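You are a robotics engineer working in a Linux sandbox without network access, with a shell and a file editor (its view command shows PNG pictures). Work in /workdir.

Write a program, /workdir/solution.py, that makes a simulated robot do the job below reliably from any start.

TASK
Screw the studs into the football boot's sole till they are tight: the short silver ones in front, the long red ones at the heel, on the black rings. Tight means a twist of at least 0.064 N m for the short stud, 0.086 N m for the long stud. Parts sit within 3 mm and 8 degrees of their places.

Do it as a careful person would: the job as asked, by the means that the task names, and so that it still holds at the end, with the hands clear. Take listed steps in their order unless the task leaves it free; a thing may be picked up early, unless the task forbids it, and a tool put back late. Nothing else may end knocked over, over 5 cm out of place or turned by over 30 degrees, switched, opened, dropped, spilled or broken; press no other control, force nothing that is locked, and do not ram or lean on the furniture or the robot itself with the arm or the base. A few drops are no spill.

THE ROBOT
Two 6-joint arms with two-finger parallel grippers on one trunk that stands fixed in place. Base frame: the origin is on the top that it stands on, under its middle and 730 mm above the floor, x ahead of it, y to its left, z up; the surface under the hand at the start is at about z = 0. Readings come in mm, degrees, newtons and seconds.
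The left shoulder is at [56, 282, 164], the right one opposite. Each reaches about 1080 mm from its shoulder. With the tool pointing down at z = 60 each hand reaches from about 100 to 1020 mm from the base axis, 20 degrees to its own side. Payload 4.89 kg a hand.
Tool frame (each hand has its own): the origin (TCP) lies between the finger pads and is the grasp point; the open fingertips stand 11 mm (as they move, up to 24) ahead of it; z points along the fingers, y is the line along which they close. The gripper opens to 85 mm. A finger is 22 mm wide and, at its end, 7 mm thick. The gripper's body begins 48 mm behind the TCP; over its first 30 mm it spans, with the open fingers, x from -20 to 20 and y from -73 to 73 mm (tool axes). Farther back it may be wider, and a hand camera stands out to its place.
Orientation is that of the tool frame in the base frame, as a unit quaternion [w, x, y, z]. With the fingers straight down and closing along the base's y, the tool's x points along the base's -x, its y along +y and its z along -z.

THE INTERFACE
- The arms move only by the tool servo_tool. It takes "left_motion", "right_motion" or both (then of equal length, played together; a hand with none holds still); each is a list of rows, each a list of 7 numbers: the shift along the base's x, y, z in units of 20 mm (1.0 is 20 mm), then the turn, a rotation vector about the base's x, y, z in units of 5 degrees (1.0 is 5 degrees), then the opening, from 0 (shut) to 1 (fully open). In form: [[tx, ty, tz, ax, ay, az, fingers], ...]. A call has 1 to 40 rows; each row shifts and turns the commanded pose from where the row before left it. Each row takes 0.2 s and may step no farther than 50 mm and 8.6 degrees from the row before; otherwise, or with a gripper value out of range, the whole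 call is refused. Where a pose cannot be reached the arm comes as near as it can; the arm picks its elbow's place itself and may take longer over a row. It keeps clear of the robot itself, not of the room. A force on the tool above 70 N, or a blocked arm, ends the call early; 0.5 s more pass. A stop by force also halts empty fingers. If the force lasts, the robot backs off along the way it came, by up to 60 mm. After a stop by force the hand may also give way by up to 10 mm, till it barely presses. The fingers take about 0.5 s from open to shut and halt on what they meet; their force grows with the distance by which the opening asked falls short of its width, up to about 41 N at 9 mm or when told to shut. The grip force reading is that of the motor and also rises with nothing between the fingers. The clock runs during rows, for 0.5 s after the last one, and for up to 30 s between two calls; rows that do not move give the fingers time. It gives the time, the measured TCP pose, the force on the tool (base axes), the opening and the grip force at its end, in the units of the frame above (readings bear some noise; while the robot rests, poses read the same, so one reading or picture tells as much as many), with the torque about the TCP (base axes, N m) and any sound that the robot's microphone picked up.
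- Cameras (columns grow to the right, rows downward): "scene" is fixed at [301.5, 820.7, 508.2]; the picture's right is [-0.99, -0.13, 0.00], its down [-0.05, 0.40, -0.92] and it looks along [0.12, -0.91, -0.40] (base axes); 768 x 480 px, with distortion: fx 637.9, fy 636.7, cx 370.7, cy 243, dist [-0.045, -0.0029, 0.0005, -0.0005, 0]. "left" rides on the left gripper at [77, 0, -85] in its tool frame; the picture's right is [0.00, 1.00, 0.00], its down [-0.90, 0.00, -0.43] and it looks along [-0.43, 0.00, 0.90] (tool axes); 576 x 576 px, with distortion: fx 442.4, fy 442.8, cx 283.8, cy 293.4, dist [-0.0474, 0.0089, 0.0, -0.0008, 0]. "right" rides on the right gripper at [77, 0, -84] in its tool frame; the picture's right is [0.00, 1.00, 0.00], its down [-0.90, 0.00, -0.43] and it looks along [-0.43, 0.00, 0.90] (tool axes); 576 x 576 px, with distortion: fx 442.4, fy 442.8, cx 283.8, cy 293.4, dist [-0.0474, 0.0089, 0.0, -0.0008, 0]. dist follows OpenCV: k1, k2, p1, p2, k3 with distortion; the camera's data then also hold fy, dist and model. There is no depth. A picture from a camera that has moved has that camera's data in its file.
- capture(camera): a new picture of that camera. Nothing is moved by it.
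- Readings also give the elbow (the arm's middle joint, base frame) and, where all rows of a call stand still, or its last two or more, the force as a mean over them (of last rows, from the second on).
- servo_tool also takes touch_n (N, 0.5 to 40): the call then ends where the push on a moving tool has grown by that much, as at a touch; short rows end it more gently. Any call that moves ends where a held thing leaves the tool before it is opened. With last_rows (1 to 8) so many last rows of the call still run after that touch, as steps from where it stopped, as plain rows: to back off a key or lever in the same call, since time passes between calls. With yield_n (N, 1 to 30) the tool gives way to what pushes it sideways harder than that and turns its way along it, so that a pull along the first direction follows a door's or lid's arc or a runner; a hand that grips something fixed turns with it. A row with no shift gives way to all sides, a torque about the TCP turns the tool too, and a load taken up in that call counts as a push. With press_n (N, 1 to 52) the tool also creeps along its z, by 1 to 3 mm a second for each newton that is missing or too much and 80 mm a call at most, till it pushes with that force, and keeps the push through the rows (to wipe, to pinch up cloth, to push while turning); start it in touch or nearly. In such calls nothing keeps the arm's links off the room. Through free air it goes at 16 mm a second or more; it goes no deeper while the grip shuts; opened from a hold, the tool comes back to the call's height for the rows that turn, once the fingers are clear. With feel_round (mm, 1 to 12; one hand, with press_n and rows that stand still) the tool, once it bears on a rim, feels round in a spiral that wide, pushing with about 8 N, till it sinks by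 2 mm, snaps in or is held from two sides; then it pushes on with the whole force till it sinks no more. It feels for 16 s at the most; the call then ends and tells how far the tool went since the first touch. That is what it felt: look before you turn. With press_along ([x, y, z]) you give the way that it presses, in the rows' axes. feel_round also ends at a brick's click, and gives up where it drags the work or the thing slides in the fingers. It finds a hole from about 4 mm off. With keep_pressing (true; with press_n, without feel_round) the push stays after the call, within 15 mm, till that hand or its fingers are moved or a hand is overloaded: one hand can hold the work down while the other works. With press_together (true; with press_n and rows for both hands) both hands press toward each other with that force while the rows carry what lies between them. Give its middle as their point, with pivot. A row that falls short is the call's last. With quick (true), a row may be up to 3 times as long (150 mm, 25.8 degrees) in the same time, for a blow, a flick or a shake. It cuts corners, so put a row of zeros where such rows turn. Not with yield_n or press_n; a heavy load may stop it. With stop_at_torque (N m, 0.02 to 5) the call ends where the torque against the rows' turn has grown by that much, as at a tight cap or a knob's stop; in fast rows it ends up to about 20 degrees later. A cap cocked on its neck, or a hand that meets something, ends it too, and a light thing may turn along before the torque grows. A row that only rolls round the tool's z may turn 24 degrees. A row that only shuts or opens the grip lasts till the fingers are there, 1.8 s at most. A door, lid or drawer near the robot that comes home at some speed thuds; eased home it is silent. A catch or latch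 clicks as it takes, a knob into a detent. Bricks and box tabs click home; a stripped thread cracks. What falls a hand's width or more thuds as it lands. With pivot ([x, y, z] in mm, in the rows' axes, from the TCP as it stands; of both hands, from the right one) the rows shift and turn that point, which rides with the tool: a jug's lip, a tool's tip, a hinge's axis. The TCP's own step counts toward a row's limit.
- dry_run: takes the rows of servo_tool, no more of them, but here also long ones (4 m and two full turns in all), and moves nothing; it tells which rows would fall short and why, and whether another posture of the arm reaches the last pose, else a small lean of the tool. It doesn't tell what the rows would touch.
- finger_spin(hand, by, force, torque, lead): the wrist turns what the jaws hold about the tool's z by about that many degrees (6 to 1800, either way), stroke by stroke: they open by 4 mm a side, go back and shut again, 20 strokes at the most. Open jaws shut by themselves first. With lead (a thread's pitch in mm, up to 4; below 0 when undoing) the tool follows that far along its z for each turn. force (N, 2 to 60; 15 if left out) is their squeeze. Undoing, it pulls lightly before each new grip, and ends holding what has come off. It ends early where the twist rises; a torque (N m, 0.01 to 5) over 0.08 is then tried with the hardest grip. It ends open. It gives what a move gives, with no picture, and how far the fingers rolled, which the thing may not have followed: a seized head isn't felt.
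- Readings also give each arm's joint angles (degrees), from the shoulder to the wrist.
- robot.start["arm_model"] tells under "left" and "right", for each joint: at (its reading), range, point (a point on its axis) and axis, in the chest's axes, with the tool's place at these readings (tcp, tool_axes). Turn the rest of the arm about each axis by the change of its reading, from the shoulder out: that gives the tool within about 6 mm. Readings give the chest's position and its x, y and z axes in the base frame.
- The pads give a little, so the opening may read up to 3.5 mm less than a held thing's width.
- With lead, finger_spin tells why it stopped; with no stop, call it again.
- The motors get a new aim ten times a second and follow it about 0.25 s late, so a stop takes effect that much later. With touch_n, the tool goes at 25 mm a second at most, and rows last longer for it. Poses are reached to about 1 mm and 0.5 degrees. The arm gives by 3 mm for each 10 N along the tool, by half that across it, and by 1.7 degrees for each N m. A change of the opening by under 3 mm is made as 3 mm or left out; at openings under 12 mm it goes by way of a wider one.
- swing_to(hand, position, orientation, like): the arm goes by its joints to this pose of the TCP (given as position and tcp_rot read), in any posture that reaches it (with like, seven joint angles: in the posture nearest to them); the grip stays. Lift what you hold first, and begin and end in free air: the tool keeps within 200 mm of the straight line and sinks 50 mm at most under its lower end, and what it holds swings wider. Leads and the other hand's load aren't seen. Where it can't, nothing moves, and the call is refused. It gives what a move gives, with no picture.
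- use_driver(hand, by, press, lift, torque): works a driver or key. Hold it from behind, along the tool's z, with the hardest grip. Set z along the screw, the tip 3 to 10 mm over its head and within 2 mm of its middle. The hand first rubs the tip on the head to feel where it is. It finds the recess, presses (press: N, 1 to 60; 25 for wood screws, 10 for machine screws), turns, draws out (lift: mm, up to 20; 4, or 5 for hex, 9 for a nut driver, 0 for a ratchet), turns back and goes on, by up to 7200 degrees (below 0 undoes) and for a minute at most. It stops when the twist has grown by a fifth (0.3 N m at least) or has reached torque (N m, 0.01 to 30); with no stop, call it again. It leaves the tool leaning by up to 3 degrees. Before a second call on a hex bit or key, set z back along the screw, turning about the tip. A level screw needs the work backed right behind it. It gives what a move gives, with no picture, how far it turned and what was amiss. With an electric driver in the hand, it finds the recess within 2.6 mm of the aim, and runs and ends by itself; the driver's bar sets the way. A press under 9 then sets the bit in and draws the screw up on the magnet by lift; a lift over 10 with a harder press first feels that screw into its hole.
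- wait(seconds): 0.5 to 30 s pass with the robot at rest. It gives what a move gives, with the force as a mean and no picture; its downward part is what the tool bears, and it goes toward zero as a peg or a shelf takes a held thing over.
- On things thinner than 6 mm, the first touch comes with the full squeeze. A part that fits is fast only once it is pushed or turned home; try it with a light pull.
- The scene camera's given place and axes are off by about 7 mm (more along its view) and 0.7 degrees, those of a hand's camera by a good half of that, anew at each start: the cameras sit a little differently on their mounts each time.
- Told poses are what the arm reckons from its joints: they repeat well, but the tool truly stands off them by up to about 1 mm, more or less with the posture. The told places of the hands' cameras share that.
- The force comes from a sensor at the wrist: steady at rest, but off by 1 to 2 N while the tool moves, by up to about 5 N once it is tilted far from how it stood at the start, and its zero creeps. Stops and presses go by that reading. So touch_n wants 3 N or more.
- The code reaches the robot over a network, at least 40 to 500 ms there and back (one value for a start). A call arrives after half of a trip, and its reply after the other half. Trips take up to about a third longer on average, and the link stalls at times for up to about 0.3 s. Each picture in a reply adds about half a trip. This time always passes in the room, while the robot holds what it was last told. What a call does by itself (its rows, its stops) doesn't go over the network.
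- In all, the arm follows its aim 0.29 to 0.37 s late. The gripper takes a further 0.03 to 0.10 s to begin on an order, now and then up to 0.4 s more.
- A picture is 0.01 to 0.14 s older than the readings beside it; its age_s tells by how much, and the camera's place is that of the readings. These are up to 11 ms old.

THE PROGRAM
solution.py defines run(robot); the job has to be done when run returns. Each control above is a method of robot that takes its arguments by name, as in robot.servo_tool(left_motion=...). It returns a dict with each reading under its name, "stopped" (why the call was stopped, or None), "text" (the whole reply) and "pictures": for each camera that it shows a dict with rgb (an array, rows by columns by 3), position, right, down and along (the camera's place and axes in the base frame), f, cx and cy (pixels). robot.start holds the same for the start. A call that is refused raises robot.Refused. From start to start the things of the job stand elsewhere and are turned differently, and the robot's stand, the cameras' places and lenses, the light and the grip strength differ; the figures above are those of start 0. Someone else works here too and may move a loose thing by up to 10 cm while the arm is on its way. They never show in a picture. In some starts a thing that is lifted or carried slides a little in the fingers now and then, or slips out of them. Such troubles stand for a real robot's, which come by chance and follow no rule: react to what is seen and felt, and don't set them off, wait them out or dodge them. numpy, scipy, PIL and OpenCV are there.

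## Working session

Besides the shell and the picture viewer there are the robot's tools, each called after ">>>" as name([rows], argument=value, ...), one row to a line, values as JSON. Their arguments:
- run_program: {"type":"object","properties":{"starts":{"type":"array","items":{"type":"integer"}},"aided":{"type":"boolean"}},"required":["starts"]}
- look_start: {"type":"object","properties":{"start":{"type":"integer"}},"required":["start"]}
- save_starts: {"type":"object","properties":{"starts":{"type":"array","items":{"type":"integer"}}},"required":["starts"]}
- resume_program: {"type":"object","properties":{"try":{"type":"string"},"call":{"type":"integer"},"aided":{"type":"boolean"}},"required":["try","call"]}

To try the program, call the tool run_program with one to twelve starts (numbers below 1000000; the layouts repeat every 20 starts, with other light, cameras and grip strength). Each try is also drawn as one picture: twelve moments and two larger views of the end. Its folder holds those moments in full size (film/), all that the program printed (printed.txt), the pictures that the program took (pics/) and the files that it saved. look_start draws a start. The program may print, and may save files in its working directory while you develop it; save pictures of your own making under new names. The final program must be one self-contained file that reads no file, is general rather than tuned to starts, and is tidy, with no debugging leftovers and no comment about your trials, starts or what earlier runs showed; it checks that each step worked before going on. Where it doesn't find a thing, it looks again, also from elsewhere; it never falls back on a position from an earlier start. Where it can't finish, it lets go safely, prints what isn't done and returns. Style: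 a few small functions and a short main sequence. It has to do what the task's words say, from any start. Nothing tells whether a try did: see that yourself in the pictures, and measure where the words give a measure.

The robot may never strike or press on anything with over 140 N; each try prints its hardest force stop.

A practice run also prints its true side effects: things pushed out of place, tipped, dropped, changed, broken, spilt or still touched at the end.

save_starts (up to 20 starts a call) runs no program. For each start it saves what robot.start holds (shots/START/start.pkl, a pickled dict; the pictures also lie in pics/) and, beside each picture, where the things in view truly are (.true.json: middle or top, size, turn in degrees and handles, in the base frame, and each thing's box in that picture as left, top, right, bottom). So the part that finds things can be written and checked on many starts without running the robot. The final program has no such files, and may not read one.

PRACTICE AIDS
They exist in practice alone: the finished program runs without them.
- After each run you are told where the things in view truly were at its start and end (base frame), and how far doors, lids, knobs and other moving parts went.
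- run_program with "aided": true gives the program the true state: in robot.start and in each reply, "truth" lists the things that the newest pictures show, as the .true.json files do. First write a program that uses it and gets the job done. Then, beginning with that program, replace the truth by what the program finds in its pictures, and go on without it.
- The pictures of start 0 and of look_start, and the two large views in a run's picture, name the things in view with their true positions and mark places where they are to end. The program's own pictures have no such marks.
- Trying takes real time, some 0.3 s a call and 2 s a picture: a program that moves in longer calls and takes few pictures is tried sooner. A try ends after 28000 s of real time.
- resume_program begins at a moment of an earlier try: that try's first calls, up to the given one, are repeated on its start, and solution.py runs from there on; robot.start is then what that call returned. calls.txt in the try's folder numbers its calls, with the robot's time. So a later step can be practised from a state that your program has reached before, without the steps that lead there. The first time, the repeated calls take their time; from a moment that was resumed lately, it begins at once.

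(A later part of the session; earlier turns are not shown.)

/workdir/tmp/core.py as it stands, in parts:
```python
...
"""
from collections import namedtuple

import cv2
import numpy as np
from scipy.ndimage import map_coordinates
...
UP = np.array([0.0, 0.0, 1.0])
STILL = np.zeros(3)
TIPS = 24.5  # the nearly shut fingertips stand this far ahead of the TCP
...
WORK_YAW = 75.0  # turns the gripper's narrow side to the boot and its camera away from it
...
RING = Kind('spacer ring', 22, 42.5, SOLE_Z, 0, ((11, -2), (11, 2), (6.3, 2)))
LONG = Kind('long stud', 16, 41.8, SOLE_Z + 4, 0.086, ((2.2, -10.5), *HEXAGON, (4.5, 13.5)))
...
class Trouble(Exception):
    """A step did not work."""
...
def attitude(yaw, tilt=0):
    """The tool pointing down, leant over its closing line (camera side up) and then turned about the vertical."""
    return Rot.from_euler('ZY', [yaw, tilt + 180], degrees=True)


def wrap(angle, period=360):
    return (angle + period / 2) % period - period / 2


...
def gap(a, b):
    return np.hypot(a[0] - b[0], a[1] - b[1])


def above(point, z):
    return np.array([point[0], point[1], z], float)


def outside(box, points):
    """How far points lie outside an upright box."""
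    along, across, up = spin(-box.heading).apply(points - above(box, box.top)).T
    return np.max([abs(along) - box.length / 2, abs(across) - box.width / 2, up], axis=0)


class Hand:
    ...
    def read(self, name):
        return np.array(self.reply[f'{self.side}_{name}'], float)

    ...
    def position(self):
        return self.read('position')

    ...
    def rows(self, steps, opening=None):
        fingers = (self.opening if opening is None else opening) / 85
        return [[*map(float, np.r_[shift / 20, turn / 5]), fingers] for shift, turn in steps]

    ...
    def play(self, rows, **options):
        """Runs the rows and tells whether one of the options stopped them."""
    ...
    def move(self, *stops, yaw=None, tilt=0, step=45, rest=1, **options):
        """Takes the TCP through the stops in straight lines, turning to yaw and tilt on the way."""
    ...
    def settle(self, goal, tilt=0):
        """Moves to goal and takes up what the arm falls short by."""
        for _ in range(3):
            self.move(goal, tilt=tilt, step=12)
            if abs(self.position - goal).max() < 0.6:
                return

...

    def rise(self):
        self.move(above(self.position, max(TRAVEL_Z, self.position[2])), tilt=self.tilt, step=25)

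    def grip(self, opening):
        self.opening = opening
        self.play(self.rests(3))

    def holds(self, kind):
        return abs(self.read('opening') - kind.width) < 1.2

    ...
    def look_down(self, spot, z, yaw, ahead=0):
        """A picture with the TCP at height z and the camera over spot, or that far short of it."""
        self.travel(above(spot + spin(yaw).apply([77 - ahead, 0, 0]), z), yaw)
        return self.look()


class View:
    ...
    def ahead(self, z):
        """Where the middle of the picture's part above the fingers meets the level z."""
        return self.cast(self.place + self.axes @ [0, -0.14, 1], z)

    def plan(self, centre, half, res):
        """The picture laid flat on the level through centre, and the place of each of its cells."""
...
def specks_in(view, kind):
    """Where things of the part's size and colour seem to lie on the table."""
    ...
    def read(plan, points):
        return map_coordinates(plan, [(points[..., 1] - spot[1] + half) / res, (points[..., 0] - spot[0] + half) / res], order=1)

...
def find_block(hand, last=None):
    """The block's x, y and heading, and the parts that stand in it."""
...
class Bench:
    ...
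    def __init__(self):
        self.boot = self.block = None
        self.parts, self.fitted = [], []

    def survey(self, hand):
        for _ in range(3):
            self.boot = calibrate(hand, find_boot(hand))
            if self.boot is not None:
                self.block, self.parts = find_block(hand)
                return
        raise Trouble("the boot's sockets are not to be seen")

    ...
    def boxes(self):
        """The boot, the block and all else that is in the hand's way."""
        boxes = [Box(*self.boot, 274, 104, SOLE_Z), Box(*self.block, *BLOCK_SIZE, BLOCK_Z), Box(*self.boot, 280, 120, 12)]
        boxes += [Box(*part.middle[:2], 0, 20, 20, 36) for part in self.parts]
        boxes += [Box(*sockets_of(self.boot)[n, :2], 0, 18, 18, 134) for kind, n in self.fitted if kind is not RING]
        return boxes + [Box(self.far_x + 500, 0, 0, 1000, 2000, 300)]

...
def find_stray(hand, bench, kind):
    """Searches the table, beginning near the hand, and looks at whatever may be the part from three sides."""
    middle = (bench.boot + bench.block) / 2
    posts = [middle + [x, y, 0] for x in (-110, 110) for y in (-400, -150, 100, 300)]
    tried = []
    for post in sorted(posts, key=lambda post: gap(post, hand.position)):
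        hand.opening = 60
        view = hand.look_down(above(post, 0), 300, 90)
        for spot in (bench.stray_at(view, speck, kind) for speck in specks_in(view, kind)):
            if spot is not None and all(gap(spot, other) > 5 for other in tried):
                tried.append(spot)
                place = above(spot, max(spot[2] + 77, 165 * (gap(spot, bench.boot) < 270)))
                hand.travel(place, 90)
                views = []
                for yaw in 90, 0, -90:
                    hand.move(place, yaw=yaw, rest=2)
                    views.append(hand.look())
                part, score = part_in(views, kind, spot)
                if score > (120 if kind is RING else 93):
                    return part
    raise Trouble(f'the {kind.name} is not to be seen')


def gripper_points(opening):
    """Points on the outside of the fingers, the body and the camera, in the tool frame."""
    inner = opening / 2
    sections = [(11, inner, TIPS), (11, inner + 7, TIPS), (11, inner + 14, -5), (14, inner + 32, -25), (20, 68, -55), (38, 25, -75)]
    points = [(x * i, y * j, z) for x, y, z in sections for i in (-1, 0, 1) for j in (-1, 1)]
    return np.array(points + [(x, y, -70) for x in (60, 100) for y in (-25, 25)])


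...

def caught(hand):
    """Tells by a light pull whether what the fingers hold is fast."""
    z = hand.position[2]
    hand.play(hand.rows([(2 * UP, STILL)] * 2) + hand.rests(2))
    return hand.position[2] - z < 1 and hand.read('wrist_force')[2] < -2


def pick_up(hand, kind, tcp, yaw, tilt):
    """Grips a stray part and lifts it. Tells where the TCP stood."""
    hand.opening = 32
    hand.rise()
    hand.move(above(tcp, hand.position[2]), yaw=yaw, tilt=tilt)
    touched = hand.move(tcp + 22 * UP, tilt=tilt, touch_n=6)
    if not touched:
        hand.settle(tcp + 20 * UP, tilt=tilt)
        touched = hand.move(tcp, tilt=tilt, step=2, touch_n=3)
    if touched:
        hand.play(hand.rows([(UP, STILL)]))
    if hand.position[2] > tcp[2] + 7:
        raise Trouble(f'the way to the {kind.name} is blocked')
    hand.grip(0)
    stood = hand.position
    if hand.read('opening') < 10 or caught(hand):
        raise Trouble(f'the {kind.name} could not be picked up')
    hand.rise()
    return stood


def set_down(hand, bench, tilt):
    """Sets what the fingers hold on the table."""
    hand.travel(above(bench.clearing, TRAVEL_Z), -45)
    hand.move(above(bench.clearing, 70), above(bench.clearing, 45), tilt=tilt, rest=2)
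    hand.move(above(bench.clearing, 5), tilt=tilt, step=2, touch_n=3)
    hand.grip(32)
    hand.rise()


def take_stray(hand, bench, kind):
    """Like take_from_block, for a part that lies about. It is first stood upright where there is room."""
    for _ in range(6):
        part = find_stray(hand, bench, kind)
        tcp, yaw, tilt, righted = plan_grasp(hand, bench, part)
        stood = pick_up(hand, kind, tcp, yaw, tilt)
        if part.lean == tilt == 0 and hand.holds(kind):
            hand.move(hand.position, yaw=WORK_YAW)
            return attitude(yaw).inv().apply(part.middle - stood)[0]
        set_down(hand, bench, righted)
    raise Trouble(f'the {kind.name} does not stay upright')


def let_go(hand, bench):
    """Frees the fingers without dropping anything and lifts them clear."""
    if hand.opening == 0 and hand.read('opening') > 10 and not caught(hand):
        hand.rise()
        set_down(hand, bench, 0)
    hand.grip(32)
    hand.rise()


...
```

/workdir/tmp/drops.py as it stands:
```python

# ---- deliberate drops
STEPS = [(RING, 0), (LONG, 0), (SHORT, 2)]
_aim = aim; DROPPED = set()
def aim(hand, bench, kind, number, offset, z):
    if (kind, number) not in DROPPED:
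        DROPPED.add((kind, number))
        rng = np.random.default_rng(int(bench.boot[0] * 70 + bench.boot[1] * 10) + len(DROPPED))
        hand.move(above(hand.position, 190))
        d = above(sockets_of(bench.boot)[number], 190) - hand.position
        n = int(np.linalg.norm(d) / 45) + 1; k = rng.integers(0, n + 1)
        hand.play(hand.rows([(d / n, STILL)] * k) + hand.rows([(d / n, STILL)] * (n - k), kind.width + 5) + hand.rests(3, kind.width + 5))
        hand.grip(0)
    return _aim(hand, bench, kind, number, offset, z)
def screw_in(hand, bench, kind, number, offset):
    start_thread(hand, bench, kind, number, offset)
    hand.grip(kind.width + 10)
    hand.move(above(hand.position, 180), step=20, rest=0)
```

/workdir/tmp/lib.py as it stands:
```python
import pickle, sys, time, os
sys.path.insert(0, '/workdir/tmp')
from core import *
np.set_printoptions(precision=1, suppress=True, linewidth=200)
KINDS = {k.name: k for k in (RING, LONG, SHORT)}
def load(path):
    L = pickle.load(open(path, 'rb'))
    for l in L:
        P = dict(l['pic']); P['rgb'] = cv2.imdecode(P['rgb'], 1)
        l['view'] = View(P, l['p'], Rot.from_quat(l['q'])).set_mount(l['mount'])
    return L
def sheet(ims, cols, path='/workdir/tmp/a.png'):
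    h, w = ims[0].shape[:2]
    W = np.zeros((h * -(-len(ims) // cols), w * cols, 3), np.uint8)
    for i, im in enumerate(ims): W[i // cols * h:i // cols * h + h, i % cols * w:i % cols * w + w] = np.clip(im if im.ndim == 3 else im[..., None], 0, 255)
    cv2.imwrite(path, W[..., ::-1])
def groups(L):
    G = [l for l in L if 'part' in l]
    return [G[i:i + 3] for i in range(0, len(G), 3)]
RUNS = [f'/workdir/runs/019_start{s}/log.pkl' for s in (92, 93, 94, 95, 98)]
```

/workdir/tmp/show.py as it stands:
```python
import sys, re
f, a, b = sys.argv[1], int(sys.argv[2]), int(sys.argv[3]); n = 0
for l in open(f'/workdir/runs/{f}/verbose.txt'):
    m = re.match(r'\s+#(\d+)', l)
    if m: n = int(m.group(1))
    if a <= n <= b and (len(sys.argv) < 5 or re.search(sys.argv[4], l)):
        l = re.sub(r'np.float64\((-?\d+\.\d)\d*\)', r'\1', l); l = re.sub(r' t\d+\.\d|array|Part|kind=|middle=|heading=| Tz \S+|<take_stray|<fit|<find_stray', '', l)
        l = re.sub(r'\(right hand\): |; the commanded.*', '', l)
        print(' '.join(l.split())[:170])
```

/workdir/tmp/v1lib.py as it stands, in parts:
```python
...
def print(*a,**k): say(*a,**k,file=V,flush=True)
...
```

```bash
cd /workdir; python tmp/show.py 020_start102 85 135 'part_in|plan_gr|touch_n|TROUBLE|set_down|LOOK.*tilt' | head -30; echo; for s in 103 104; do python tmp/show.py 020_start$s 0 400 'part_in|plan_gr|TROUBLE pick|take_stray ->|caught' | cut -c1-110; done
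```

```text
#89 move<travel<set_down n24 [340.1, -322.0, 190.6] y-45.2 p-0.1 F[0.3, 0.6, -0.1] op 22.3 21.9 j6 37.6
#90 move<set_down n8 [341.0, -321.7, 45.1] y-45.4 p40.2 F[0.5, -0.2, 0.9] op 22.3 22.2 j6 18.4
#91 move<set_down n22 {'touch_n': 3} [340.9, -321.5, 27.6] y-45.4 p39.9 F[0.7, 0.0, 1.5] op 22.3 21.7 j6 18.2 ['stopped in row 12 the force on the tool changed by as much
#92 grip<set_down n3 [340.9, -321.5, 27.5] y-45.4 p39.9 F[0.4, -0.3, 0.9] op 32.0 0.1 j6 18.2
#93 move<rise<set_down n8 [341.2, -321.6, 189.8] y-45.4 p39.9 F[0.7, -0.4, -0.3] op 32.0 0.0 j6 18.3
#98 LOOK 32 find_stray ['spacer ring [336.0, -316.0, 2.0] tilt 180']
#100 LOOK 33 find_stray ['spacer ring [336.0, -316.0, 2.0] tilt 180']
#102 LOOK 34 find_stray ['spacer ring [336.0, -316.0, 2.0] tilt 180']
part_in -> (('spacer ring', ([ 335.03, -316.17, 2.31]), -138.8, lean=0), 172.6)
plan_grasp -> (([ 335.03, -316.17, 22.81]), -18.8, 0, 0.0)
#105 move<pick_up n5 {'touch_n': 6} [334.8, -316.1, 45.8] y-18.8 p0.0 F[0.0, 0.0, 0.5] op 32.0 0.1 j6 12.3
#109 move<pick_up n11 {'touch_n': 3} [335.4, -316.4, 22.8] y-18.8 p0.0 F[0.3, 0.7, 0.6] op 32.4 0.1 j6 12.2
#115 LOOK 35 aim<aim<lay_ring ['spacer ring [-0.44 -0.7 23.2 ] tilt 180']
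#117 move<lay_ring n4 {'touch_n': 4} [359.5, 97.1, 137.1] y74.7 p-0.2 F[-0.2, 0.2, 0.8] op 22.3 21.7 j6 -27.8
#126 move<take_from_block n5 {'touch_n': 5} [368.4, -173.4, 42.0] y59.7 p0.0 F[0.3, 0.0, 0.7] op 30.4 0.1 j6 -40.8
TROUBLE aim: the long stud slipped out of the fingers
TROUBLE start_thread: the long stud slipped out of the fingers

part_in -> (('spacer ring', ([379.44, 187.4 , 105.25]), 121.1, lean=0), 36.3)
part_in -> (('spacer ring', ([364.52, 273.94, 100.03]), -114.3, lean=0), 57.7)
part_in -> (('spacer ring', ([ 332. , -101.73, 17.39]), -57.0, lean=0), 151.3)
plan_grasp -> (([335.55, -94.77, 37.6 ]), 62.9, 40, 40.0)
TROUBLE pick_up: the way to the spacer ring is blocked
part_in -> (('spacer ring', ([ 332.13, -101.6 , 17.3 ]), -9.6, lean=0), 151.9)
plan_grasp -> (([ 332.02, -101.29, 38.96]), 110.3, -18, -18.0)
#90 caught<pick_up n4 [332.8, -101.5, 46.8] y110.6 p-18.5 F[-0.4, -0.5, -0.2] op 22.4 35.7 j6 -91.4
caught -> False
part_in -> (('spacer ring', ([ 344.76, -272.64, 2.78]), -122.9, lean=0), 173.2)
plan_grasp -> (([ 344.76, -272.64, 23.28]), -2.9, 0, 0.0)
#113 caught<pick_up n4 [345.0, -272.5, 28.6] y-3.3 p-0.0 F[-0.7, 0.2, -0.6] op 22.8 35.6 j6 6.0
caught -> False
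take_stray -> 0.3444143764136134
part_in -> (('long stud', ([434.68, 59.5 , 8.2 ]), 152.8, lean=90), 123.4)
plan_grasp -> (([432.46, 60.64, 28.7 ]), -27.1, 0, 72.0)
#160 caught<pick_up n4 [432.0, 60.5, 33.0] y-26.9 p-0.3 F[-0.5, -0.4, -0.6] op 18.4 36.0 j6 66.5
caught -> False
part_in -> (('long stud', ([ 320.18, -249.13, 7.73]), 136.7, lean=90), 135.4)
plan_grasp -> (([ 313.83, -243.16, 26.46]), -43.2, -18, 72.0)
#182 caught<pick_up n4 [313.7, -243.5, 30.4] y-43.2 p-18.4 F[0.1, 1.0, -1.1] op 18.4 36.5 j6 65.0
caught -> False
part_in -> (('long stud', ([ 331.68, -260.15, 10.48]), -11.6, lean=0), 157.1)
plan_grasp -> (([ 331.68, -260.15, 30.98]), -11.6, 0, 0.0)
#206 caught<pick_up n4 [332.1, -260.4, 35.6] y-11.5 p-0.3 F[-0.5, -0.7, -0.6] op 16.0 35.6 j6 17.1
caught -> False
take_stray -> 0.2467916150336839
#215 caught<start_thread<screw_in n4 [393.3, 229.7, 147.4] y-112.7 p0.3 F[0.3, 0.1, -5.4] op 16.0 36.5 j6 164.
caught -> True
part_in -> (('short stud', ([408.6 , 4.99, 8.04]), -140.3, lean=90), 123.0)
plan_grasp -> (([401.88, -0.57, 26.76]), 39.6, -18, 72.0)
#255 caught<pick_up n4 [402.3, -0.2, 31.2] y39.6 p-18.1 F[0.0, -1.2, 0.0] op 18.4 36.1 j6 -3.4
caught -> False
part_in -> (('short stud', ([ 330.28, -259.47, 10.14]), -104.0, lean=0), 131.0)
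plan_grasp -> (([ 330.28, -259.47, 30.64]), 15.9, 0, 0.0)
#277 caught<pick_up n4 [330.4, -259.1, 33.8] y15.7 p0.1 F[-0.4, -0.1, -0.7] op 16.0 35.8 j6 -9.9
caught -> False
take_stray -> 0.29615256275822394
#285 caught<start_thread<screw_in n4 [308.2, 150.3, 140.7] y-111.2 p-0.1 F[1.8, -2.6, -5.9] op 16.0 36.0 j6 16
caught -> True
part_in -> (('spacer ring', ([381.15, 275.42, 100.65]), -92.9, lean=0), 35.3)
part_in -> (('spacer ring', ([294.93, 232.7 , 106.22]), -182.8, lean=0), 62.3)
part_in -> (('spacer ring', ([ 337.89, -142.53, 17.35]), 52.6, lean=0), 140.3)
plan_grasp -> (([ 337.89, -142.53, 37.85]), 112.6, 0, 0.0)
TROUBLE pick_up: the way to the spacer ring is blocked
part_in -> (('spacer ring', ([ 337.86, -142.54, 17.82]), -15.5, lean=0), 138.6)
plan_grasp -> (([ 335.91, -134.97, 38.03]), 104.4, 40, 40.0)
#100 caught<pick_up n4 [335.4, -135.4, 45.4] y104.9 p40.0 F[0.7, -1.2, 1.7] op 22.8 25.0 j6 -51.8
caught -> False
part_in -> (('spacer ring', ([ 345.3 , -266.47, 2.78]), -175.3, lean=0), 173.5)
plan_grasp -> (([ 345.3 , -266.47, 23.28]), 4.6, 0, 0.0)
#122 caught<pick_up n4 [345.5, -266.4, 26.9] y4.4 p-0.2 F[-0.8, 0.7, -0.1] op 22.8 24.7 j6 -0.5
caught -> False
take_stray -> 0.2853324443625116
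part_in -> (('long stud', ([ 375.58, -212.6 , 7.89]), -50.8, lean=90), 127.9)
plan_grasp -> (([ 377.16, -214.53, 28.39]), 129.1, 0, 72.0)
#173 caught<pick_up n4 [377.4, -214.3, 32.3] y129.4 p-0.4 F[-0.9, -0.6, -0.3] op 18.4 24.3 j6 -117.6
caught -> False
part_in -> (('long stud', ([ 334.75, -238.59, 7.97]), 151.0, lean=90), 136.6)
plan_grasp -> (([ 327.12, -234.37, 26.69]), -28.9, -18, 72.0)
#196 caught<pick_up n4 [327.5, -234.1, 30.2] y-29.0 p-17.9 F[-0.9, -0.8, 0.4] op 18.4 25.5 j6 49.0
caught -> False
part_in -> (('long stud', ([ 338.39, -259.74, 10.48]), -136.1, lean=0), 162.2)
plan_grasp -> (([ 338.39, -259.74, 30.98]), -16.1, 0, 0.0)
#218 caught<pick_up n4 [338.7, -259.8, 34.3] y-16.3 p0.2 F[-0.7, 0.0, -0.8] op 16.0 25.3 j6 21.7
caught -> False
take_stray -> 0.16402507169996505
#227 caught<start_thread<screw_in n4 [396.1, 226.5, 145.5] y-113.0 p-0.1 F[-2.5, -3.3, -3.3] op 16.0 24.9 j6 1
caught -> True
part_in -> (('short stud', ([359.26, 179.92, 100.29]), 1.3, lean=90), 55.3)
part_in -> (('short stud', ([307.56, 114.61, 17.23]), 157.2, lean=90), 38.7)
part_in -> (('short stud', ([270.14, 108.8 , -11.98]), -82.1, lean=90), 26.2)
part_in -> (('short stud', ([377.59, -34.54, 20.57]), 118.1, lean=0), 135.4)
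plan_grasp -> (([377.59, -34.54, 41.07]), 58.1, 0, 0.0)
#290 caught<pick_up n4 [377.5, -35.3, 45.8] y58.2 p-0.0 F[-0.7, -0.1, -0.9] op 16.0 24.8 j6 -23.2
caught -> False
take_stray -> -0.5588430400526383
#298 caught<start_thread<screw_in n4 [306.0, 154.4, 142.0] y-110.4 p0.4 F[-0.1, 5.1, -4.2] op 16.0 24.8 j6 164
caught -> True
```

```bash
cd /workdir; python tmp/show.py 020_start102 135 215 'part_in|plan_gr|touch_n|TROUBLE|set_down|LOOK.*tilt|pick_up' | head -30; grep -m1 "out of reach" runs/020_start100/*.txt | cut -c1-100; python - <<'EOF'
import pickle
L = pickle.load(open('/workdir/runs/020_start102/log.pkl', 'rb'))
for l in L[-22:]:
    print(l['call'], [t['centre'] for t in l['truth'] if t['name'] == 'long stud'], end='; ')
EOF
```

```text
#147 LOOK 44 find_stray ['long stud [443.0, -62.0, 8.0] tilt 90']
#149 LOOK 45 find_stray ['long stud [443.0, -62.0, 8.0] tilt 90']
#151 LOOK 46 find_stray ['long stud [443.0, -62.0, 8.0] tilt 90']
part_in -> (('long stud', ([440.89, -63.21, 8.67]), 45.7, lean=90), 123.1)
plan_grasp -> (([448.75, -55.15, 25.98]), 45.7, 40, -20.0)
#152 move<rise<pick_up n3 [441.5, -61.9, 190.3] y-89.8 p-0.1 F[0.2, -0.2, 0.0] op 32.0 0.0 j6 118.3
#153 move<pick_up n20 [449.3, -53.9, 190.0] y45.4 p40.0 F[-0.2, -0.3, 1.4] op 32.0 0.1 j6 -9.7
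#154 move<pick_up n5 {'touch_n': 6} [448.7, -55.1, 47.8] y45.3 p40.0 F[-0.2, -0.3, 1.5] op 32.0 0.2 j6 -9.7
#155 move<settle<pick_up n2 [448.7, -55.0, 45.9] y45.9 p40.4 F[0.2, -0.8, 1.1] op 32.0 0.1 j6 -10.3
#156 move<pick_up n11 {'touch_n': 3} [448.5, -55.3, 26.2] y45.8 p39.7 F[0.0, 0.2, 1.0] op 32.0 0.1 j6 -10.4
#157 grip<pick_up n3 [448.5, -55.3, 26.3] y45.8 p39.7 F[-0.1, 0.4, 1.2] op 18.4 21.7 j6 -10.4
#158 caught<pick_up n4 [448.5, -55.2, 29.9] y45.8 p39.7 F[0.1, 0.4, 1.3] op 18.4 21.6 j6 -10.4
#159 move<rise<pick_up n8 [448.4, -55.7, 190.8] y45.8 p39.7 F[0.1, 0.0, 1.2] op 18.4 21.2 j6 -10.4
pick_up -> [448.5 -55.3 26.3]
#160 move<travel<set_down n17 [341.2, -321.6, 188.9] y-45.3 p0.0 F[0.4, -0.1, 0.6] op 18.4 21.9 j6 37.7
#161 move<set_down n6 [340.3, -320.8, 45.4] y-45.3 p-20.0 F[0.0, -0.1, 0.9] op 18.4 22.0 j6 49.6
#162 move<set_down n22 {'touch_n': 3} [340.6, -320.8, 27.9] y-45.3 p-20.0 F[0.7, 0.3, 1.1] op 18.4 22.7 j6 49.6 ['stopped in row 12 the force on the tool changed by as mu
#163 grip<set_down n3 [340.6, -320.9, 27.9] y-45.4 p-19.9 F[0.2, 0.4, 0.3] op 32.4 0.0 j6 49.6
#164 move<rise<set_down n8 [340.4, -320.8, 190.3] y-45.3 p-20.1 F[0.4, -0.8, 0.1] op 32.4 0.1 j6 49.6
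#169 LOOK 48 find_stray ['long stud [360.0, -339.0, 8.0] tilt 105']
#171 LOOK 49 find_stray ['long stud [360.0, -339.0, 8.0] tilt 105']
#173 LOOK 50 find_stray ['long stud [360.0, -339.0, 8.0] tilt 105']
part_in -> (('long stud', ([ 357.24, -337.74, 8.93]), -46.1, lean=110), 125.3)
plan_grasp -> (([ 363.28, -344.02, 27.65]), 133.8, -18, 72.0)
#174 move<rise<pick_up n6 [358.1, -340.7, 190.9] y-90.2 p-0.2 F[0.0, 0.2, 0.6] op 32.4 0.1 j6 79.6
#175 move<pick_up n31 [364.5, -343.8, 190.2] y133.6 p-17.9 F[0.4, 0.0, 0.1] op 32.4 0.0 j6 -153.4
#176 move<pick_up n5 {'touch_n': 6} [362.9, -344.1, 50.0] y133.6 p-17.9 F[0.8, -0.1, 0.8] op 32.4 0.0 j6 -153.5
#177 move<settle<pick_up n2 [363.1, -344.3, 47.3] y134.0 p-18.1 F[0.1, 0.3, 1.4] op 32.4 0.0 j6 -153.7
#178 move<pick_up n11 {'touch_n': 3} [363.3, -344.4, 27.6] y134.0 p-18.1 F[0.2, -0.4, 0.6] op 32.4 0.1 j6 -153.7
#179 grip<pick_up n3 [363.3, -344.5, 27.6] y134.0 p-18.1 F[0.2, -0.2, 0.9] op 18.4 21.9 j6 -153.7
runs/020_start100/verbose.txt:  #42 t82.2 move<travel<look_down n27  [421.5, 349.1, 272.1] y36.1 p-0
214 [[321.0, -174.0, 22.0], [290.0, -487.0, 8.0]]; 216 [[321.0, -174.0, 22.0], [290.0, -487.0, 8.0]]; 218 [[321.0, -174.0, 22.0], [290.0, -487.0, 8.0]]; 222 [[321.0, -174.0, 22.0], [290.0, -487.0, 8.0]]; 224 [[321.0, -174.0, 22.0], [290.0, -487.0, 8.0]]; 236 [[321.0, -173.0, 22.0], [290.0, -487.0, 8.0]]; 238 [[321.0, -173.0, 22.0], [290.0, -487.0, 8.0]]; 240 [[321.0, -173.0, 22.0], [290.0, -487.0, 8.0]]; 242 [[321.0, -173.0, 22.0], [290.0, -487.0, 8.0]]; 244 [[321.0, -173.0, 22.0], [290.0, -487.0, 8.0]]; 247 [[321.0, -173.0, 22.0], [290.0, -487.0, 8.0]]; 249 [[321.0, -173.0, 22.0], [290.0, -487.0, 8.0]]; 251 [[321.0, -173.0, 22.0], [290.0, -487.0, 8.0]]; 266 [[321.0, -173.0, 22.0], [290.0, -487.0, 8.0]]; 269 [[321.0, -173.0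, 22.0], [290.0, -487.0, 8.0]]; 271 [[321.0, -173.0, 22.0], [290.0, -487.0, 8.0]]; 273 [[321.0, -173.0, 22.0], [290.0, -487.0, 8.0]]; 288 [[321.0, -173.0, 22.0], [290.0, -487.0, 8.0]]; 291 [[321.0, -173.0, 22.0], [290.0, -487.0, 8.0]]; 293 [[321.0, -173.0, 22.0], [290.0, -487.0, 8.0]]; 295 [[321.0, -173.0, 22.0], [290.0, -487.0, 8.0]]; 308 [[321.0, -173.0, 22.0], [290.0, -487.0, 8.0]]; 
```

```bash
cd /workdir; grep -h "out of reach" runs/020_*/verbose.txt | sed -E 's/.*(n[0-9]+ +\[[^]]*\] y[-0-9.]+).*(row [0-9]+ .*)/\1 \2/' | sort -u -k2 | head -8; python tmp/show.py 020_start102 180 200 | cut -c1-140 | head -22; cd tmp; cat > t15.py <<'EOF'
from lib import *
L = load('../runs/020_start102/log.pkl')
V = [l for l in L if l['tag'].startswith('look_down<find_stray') and 183 < l['call'] < 222]
ims = []
for l in V[:8]:
    v = l['view']; flat, cells = v.plan(v.ahead(8), 230, 1.0); ims += [flat]
    print(l['call'], l['p'], cells[0, 0], list(specks_in(v, LONG)))
sheet(ims, 4)
EOF
python t15.py
```

```text
n8  [185.9, 400.6, 299.5] y90.2 row 5 (row 5: the arm would meet the robot's body; "]
n8  [191.9, 408.9, 282.4] y81.8 row 5 (row 5: the arm would meet the robot's body; "]
n8  [193.3, 409.3, 281.7] y85.5 row 5 (row 5: the arm would meet the robot's body; "]
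n8  [214.4, 401.4, 299.3] y90.2 row 5 (row 5: joint 3 at its end (1 is at the shoul']
n8  [215.1, 401.9, 298.9] y90.4 row 5 (row 5: joint 3 at its end (1 is at the shoul']
n8  [218.3, 400.4, 298.6] y90.0 row 5 (row 5: joint 3 at its end (1 is at the shoul']
n27  [220.5, 403.0, 296.1] y76.7 row 24 (row 24: joint 3 at its end (1 is at the sho']
n28  [220.8, 404.3, 291.9] y74.2 row 24 (row 24: joint 3 at its end (1 is at the sho']
#180 caught<pick_up n4 [363.3, -344.3, 31.4] y134.0 p-18.1 F[0.4, 0.0, 0.7] op 18.4 21.8 j6 -153.7
caught -> False
#181 move<rise<pick_up n8 [363.2, -344.7, 190.8] y134.0 p-18.2 F[0.5, 0.1, 0.4] op 18.4 21.5 j6 -154.2
pick_up -> [ 363.3 -344.5 27.6]
#182 move<travel<set_down n27 [345.7, -325.6, 190.6] y-3.4 p-4.2 F[0.4, 0.8, 0.6] op 0.0 16.4 j6 -5.2 ['heard: thud', 'stopped in row 20 the
TROUBLE take_stray: stopped in row 20 the held thing left the tool
#183 grip<let_go n3 [345.6, -325.6, 190.6] y-3.3 p-4.2 F[0.5, 0.5, 0.4] op 32.0 0.1 j6 -5.2
#184 move<rise<let_go n2 [345.6, -325.6, 190.6] y-3.3 p-4.2 F[0.4, 0.5, 0.3] op 32.0 0.1 j6 -5.2
#185 move<travel<look_down n16 [250.9, -303.6, 300.0] y90.1 p0.1 F[0.1, -0.2, 0.6] op 59.9 0.2 j6 -95.4
#186 LOOK 51 look_down
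#187 move<travel<look_down n8 [470.4, -302.9, 299.7] y90.1 p0.1 F[-0.3, 0.3, 0.3] op 59.9 0.0 j6 -92.4
#188 LOOK 52 look_down
#189 move<travel<look_down n11 [250.3, -53.2, 299.7] y90.0 p-0.1 F[-0.1, 0.1, 0.7] op 59.9 0.0 j6 -46.3
#190 LOOK 53 look_down
#191 move<travel<look_down n8 [470.3, -53.1, 300.1] y90.1 p-0.1 F[0.1, -0.2, 0.4] op 59.9 0.0 j6 -62.5
#192 LOOK 54 look_down
#193 move<travel<look_down n11 [250.6, 196.5, 300.4] y90.0 p-0.2 F[-0.1, 0.1, 0.4] op 59.9 0.1 j6 -29.1
#194 LOOK 55 look_down
#195 move<travel<look_down n8 [470.5, 196.2, 300.0] y89.7 p-0.1 F[-0.1, 0.4, 0.7] op 59.9 0.0 j6 -43.7
#196 LOOK 56 look_down
#197 move<travel<look_down n10 [254.8, 392.3, 299.4] y90.0 p-0.0 F[0.7, -0.1, 0.3] op 59.9 0.0 j6 -22.7 ['right hand out of reach, approache
#198 LOOK 57 look_down
186 [ 250.9 -303.6  300. ] [  18.7 -493.     8. ] [array([ 322.6, -165.2,    8. ])]
188 [ 470.4 -302.9  299.7] [ 235.7 -492.4    8. ] [array([ 312.4, -162.8,    8. ])]
190 [250.3 -53.2 299.7] [  18.2 -241.8    8. ] [array([ 321. , -175.9,    8. ])]
192 [470.3 -53.1 300.1] [ 235.6 -241.6    8. ] [array([ 312., -175.,    8.])]
194 [250.6 196.5 300.4] [18.9  8.5  8. ] []
196 [470.5 196.2 300. ] [236.1   7.7   8. ] []
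198 [254.8 392.3 299.4] [ 22.3 203.2   8. ] []
200 [265.6 391.  298.3] [ 32.2 202.4   8. ] []
```

View /workdir/tmp/a.png

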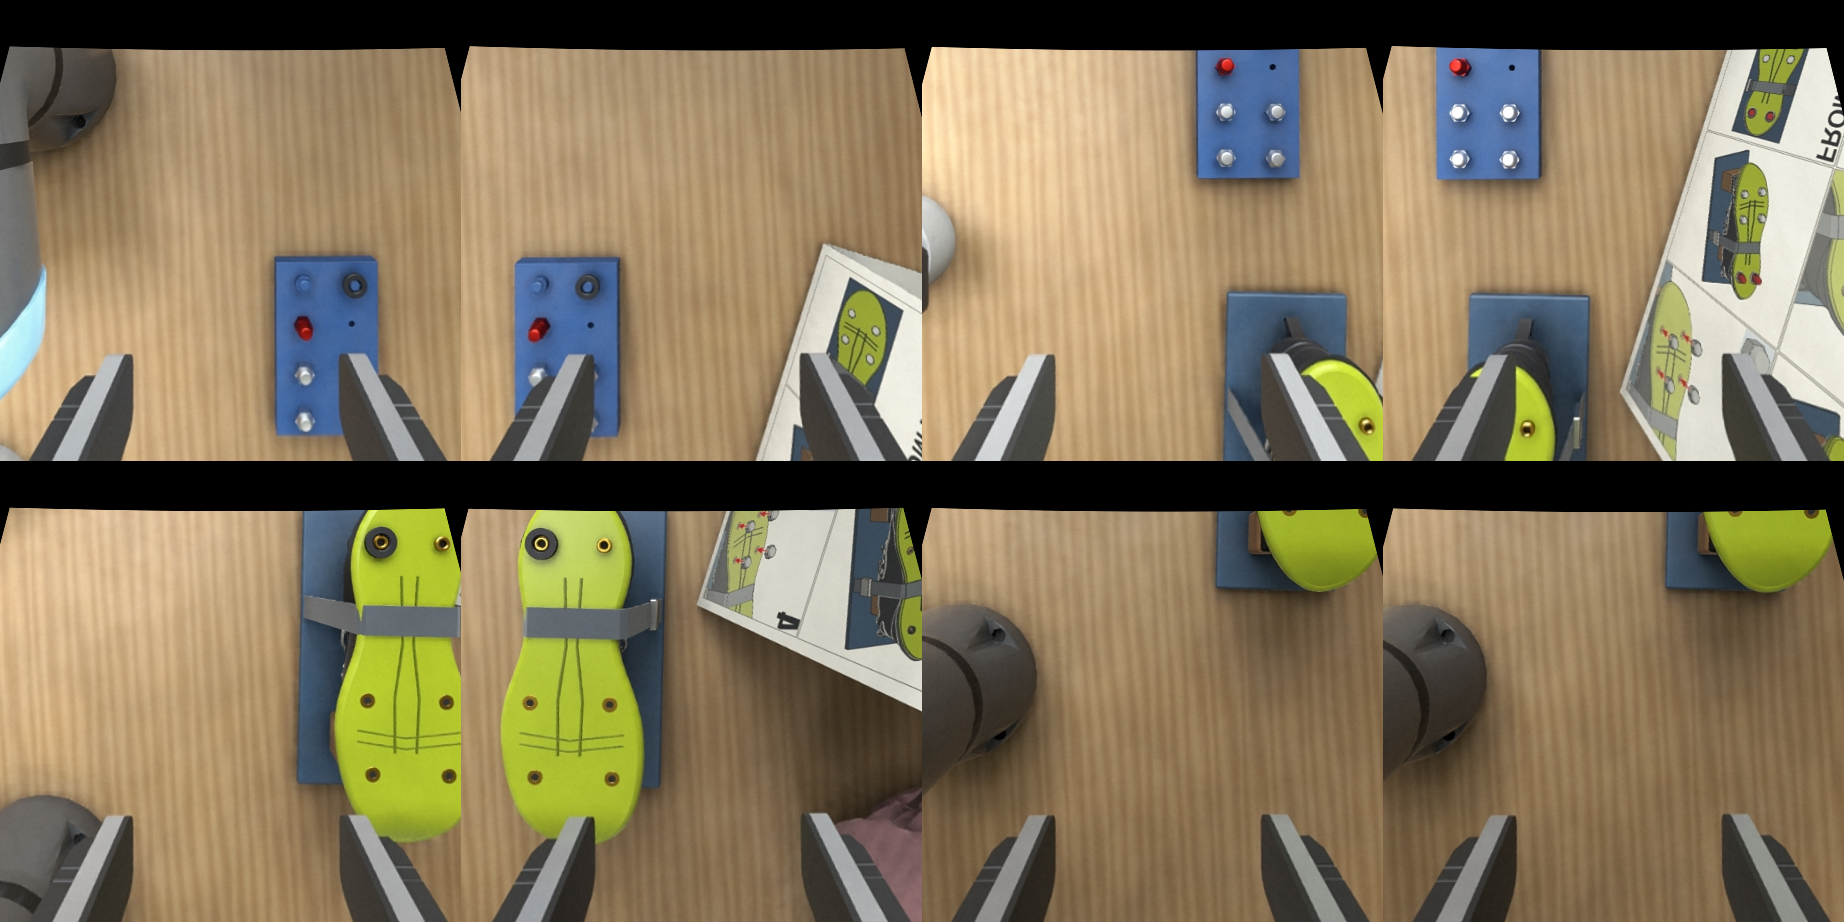

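```bash
cd /workdir/tmp && python - <<'EOF'
s = open('core.py').read()
def rep(a, b):
    global s
    assert s.count(a) == 1, (s.count(a), a)
    s = s.replace(a, b)
rep("from collections import namedtuple\n", "from collections import namedtuple\nfrom contextlib import suppress\nfrom itertools import product\n")
rep('''    def rise(self):
''', '''    def feel_down(self, goal, tilt=0):
        """Sinks gently to goal, or to just short of what it touches twice on the way."""
        touched = np.inf
        while self.move(goal, tilt=tilt, step=2, touch_n=4):
            if touched - self.position[2] < 1:
                self.play(self.rows([(0.5 * UP, STILL)]))
                return
            touched = self.position[2]

    def rise(self):
''')
rep("self.parts, self.fitted = [], []", "self.parts, self.pegs, self.fitted = [], [], []")
rep("                self.block, self.parts = find_block(hand)\n", "                self.block, self.parts = find_block(hand)\n                self.pegs = [part for part in self.parts if part.kind is RING]\n")
rep("for part in self.parts]\n        boxes +=", "for part in self.parts + self.pegs]\n        boxes +=")
rep('''    posts = [middle + [x, y, 0] for x in (-110, 110) for y in (-400, -150, 100, 300)]
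    tried = []
    for post in sorted(posts, key=lambda post: gap(post, hand.position)):
        hand.opening = 60
        view = hand.look_down(above(post, 0), 300, 90)
''', '''    posts = [(middle[0] + x, middle[1] + y, 90 if y < 300 else -90) for x in (-110, 110) for y in (-600, -380, -140, 100, 310)]
    tried = []
    hand.opening = 60
    for post in sorted(posts, key=lambda post: gap(post, hand.position)):
        view = hand.look_down(above(post, 0), 300, post[2])
''')
i = s.index('def gripper_points'); j = s.index('def caught')
s = s[:i] + '''def gripper_points():
    """Points on the outside of the opened fingers, the body and the camera, in the tool frame."""
    sections = [(11, 16, TIPS), (11, 23, TIPS), (11, 26, 12), (11, 30, -5), (14, 48, -25), (20, 68, -55), (38, 25, -75), (40, 25, -120)]
    points = [(x * i, y * j, z) for x, y, z in sections for i in (-1, 0, 1) for j in (-1, 1)]
    return np.array(points + [(x, y, -70) for x in (60, 100) for y in (-25, 25)])


def plan_grasp(hand, bench, part):
    """The grasp on a stray part that is clear of all else, squarest, and lets it be turned nearest to upright.

    Gives the TCP's place, yaw and tilt, and the tilt at which to set the part down.
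    """
    boxes = [box for box in bench.boxes() if box.top > part.middle[2]]
    midway = hand.yaw + hand.wrist  # the yaw at the middle of the wrist's range
    period = 90 if part.lean % 180 else 60
    yaws = [heading + turn for heading, step in ((part.heading, period), (bench.boot[2], 90), (bench.block[2], 90))
            for turn in range(0, 360, step)]
    options = []
    for yaw, tilt, shift in product(midway + wrap(np.array(yaws) - midway), (0, -18, 20, 40), (0, -5, 5)):
        aside = shift + (6 * np.sign(tilt) if part.kind is RING else 2.5 * (part.lean > 0))
        tcp = part.middle + attitude(yaw, tilt).apply([aside, 0, 4 - TIPS])
        room = min(3, *(outside(box, tcp + attitude(yaw, tilt).apply(gripper_points())).min() for box in boxes))
        righted = np.clip(tilt - part.lean * np.cos(np.radians(yaw - part.heading)), -20, 72)
        askew = abs(wrap(yaw - part.heading, period)) * (part.kind is not RING)
        if room > -2 and abs(yaw - midway) < 160 and abs(aside) < 8:
            merit = 20 * room - askew - 2 * abs(shift) + abs(righted - tilt) / 3 - abs(tilt) / 4 - abs(yaw - midway) / 100
            options.append((merit, tcp, yaw, tilt, righted))
    if not options:
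        raise Trouble(f'the {part.kind.name} lies out of reach')
    return max(options, key=lambda option: option[0])[1:]


''' + s[j:]
rep('''    touched = hand.move(tcp + 22 * UP, tilt=tilt, touch_n=6)
    if not touched:
        hand.settle(tcp + 20 * UP, tilt=tilt)
        touched = hand.move(tcp, tilt=tilt, step=2, touch_n=3)
    if touched:
        hand.play(hand.rows([(UP, STILL)]))
''', '''    if not hand.move(tcp + 22 * UP, tilt=tilt, touch_n=7):
        hand.settle(tcp + 20 * UP, tilt)
        hand.feel_down(tcp, tilt)
''')
rep("    hand.move(above(bench.clearing, 5), tilt=tilt, step=2, touch_n=3)\n", "    hand.feel_down(above(bench.clearing, 5), tilt)\n")
rep('''        stood = pick_up(hand, kind, tcp, yaw, tilt)
        if part.lean == tilt == 0 and hand.holds(kind):
            hand.move(hand.position, yaw=WORK_YAW)
            return attitude(yaw).inv().apply(part.middle - stood)[0]
''', '''        offset = attitude(yaw).inv().apply(part.middle - pick_up(hand, kind, tcp, yaw, tilt))[0]
        if part.lean == tilt == 0 and abs(offset) < 2 and hand.holds(kind):
            hand.move(hand.position, yaw=WORK_YAW)
            return offset
''')
rep('''    if hand.opening == 0 and hand.read('opening') > 10 and not caught(hand):
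        hand.rise()
        set_down(hand, bench, 0)
    hand.grip(32)
    hand.rise()
''', '''    with suppress(Trouble):
        if hand.opening == 0 and hand.read('opening') > 10 and not caught(hand):
            hand.rise()
            set_down(hand, bench, 0)
    with suppress(Trouble):
        hand.grip(32)
        hand.rise()
''')
open('core.py', 'w').write(s)
d = open('debug.py').read().replace('x[:110]', 'x[:200]')
open('debug.py', 'w').write(d)
EOF
cd .. && cat tmp/core.py tmp/debug.py tmp/drops.py > solution.py && python -c "import solution" && rm -f verbose.txt
```

```text
(no output)
```

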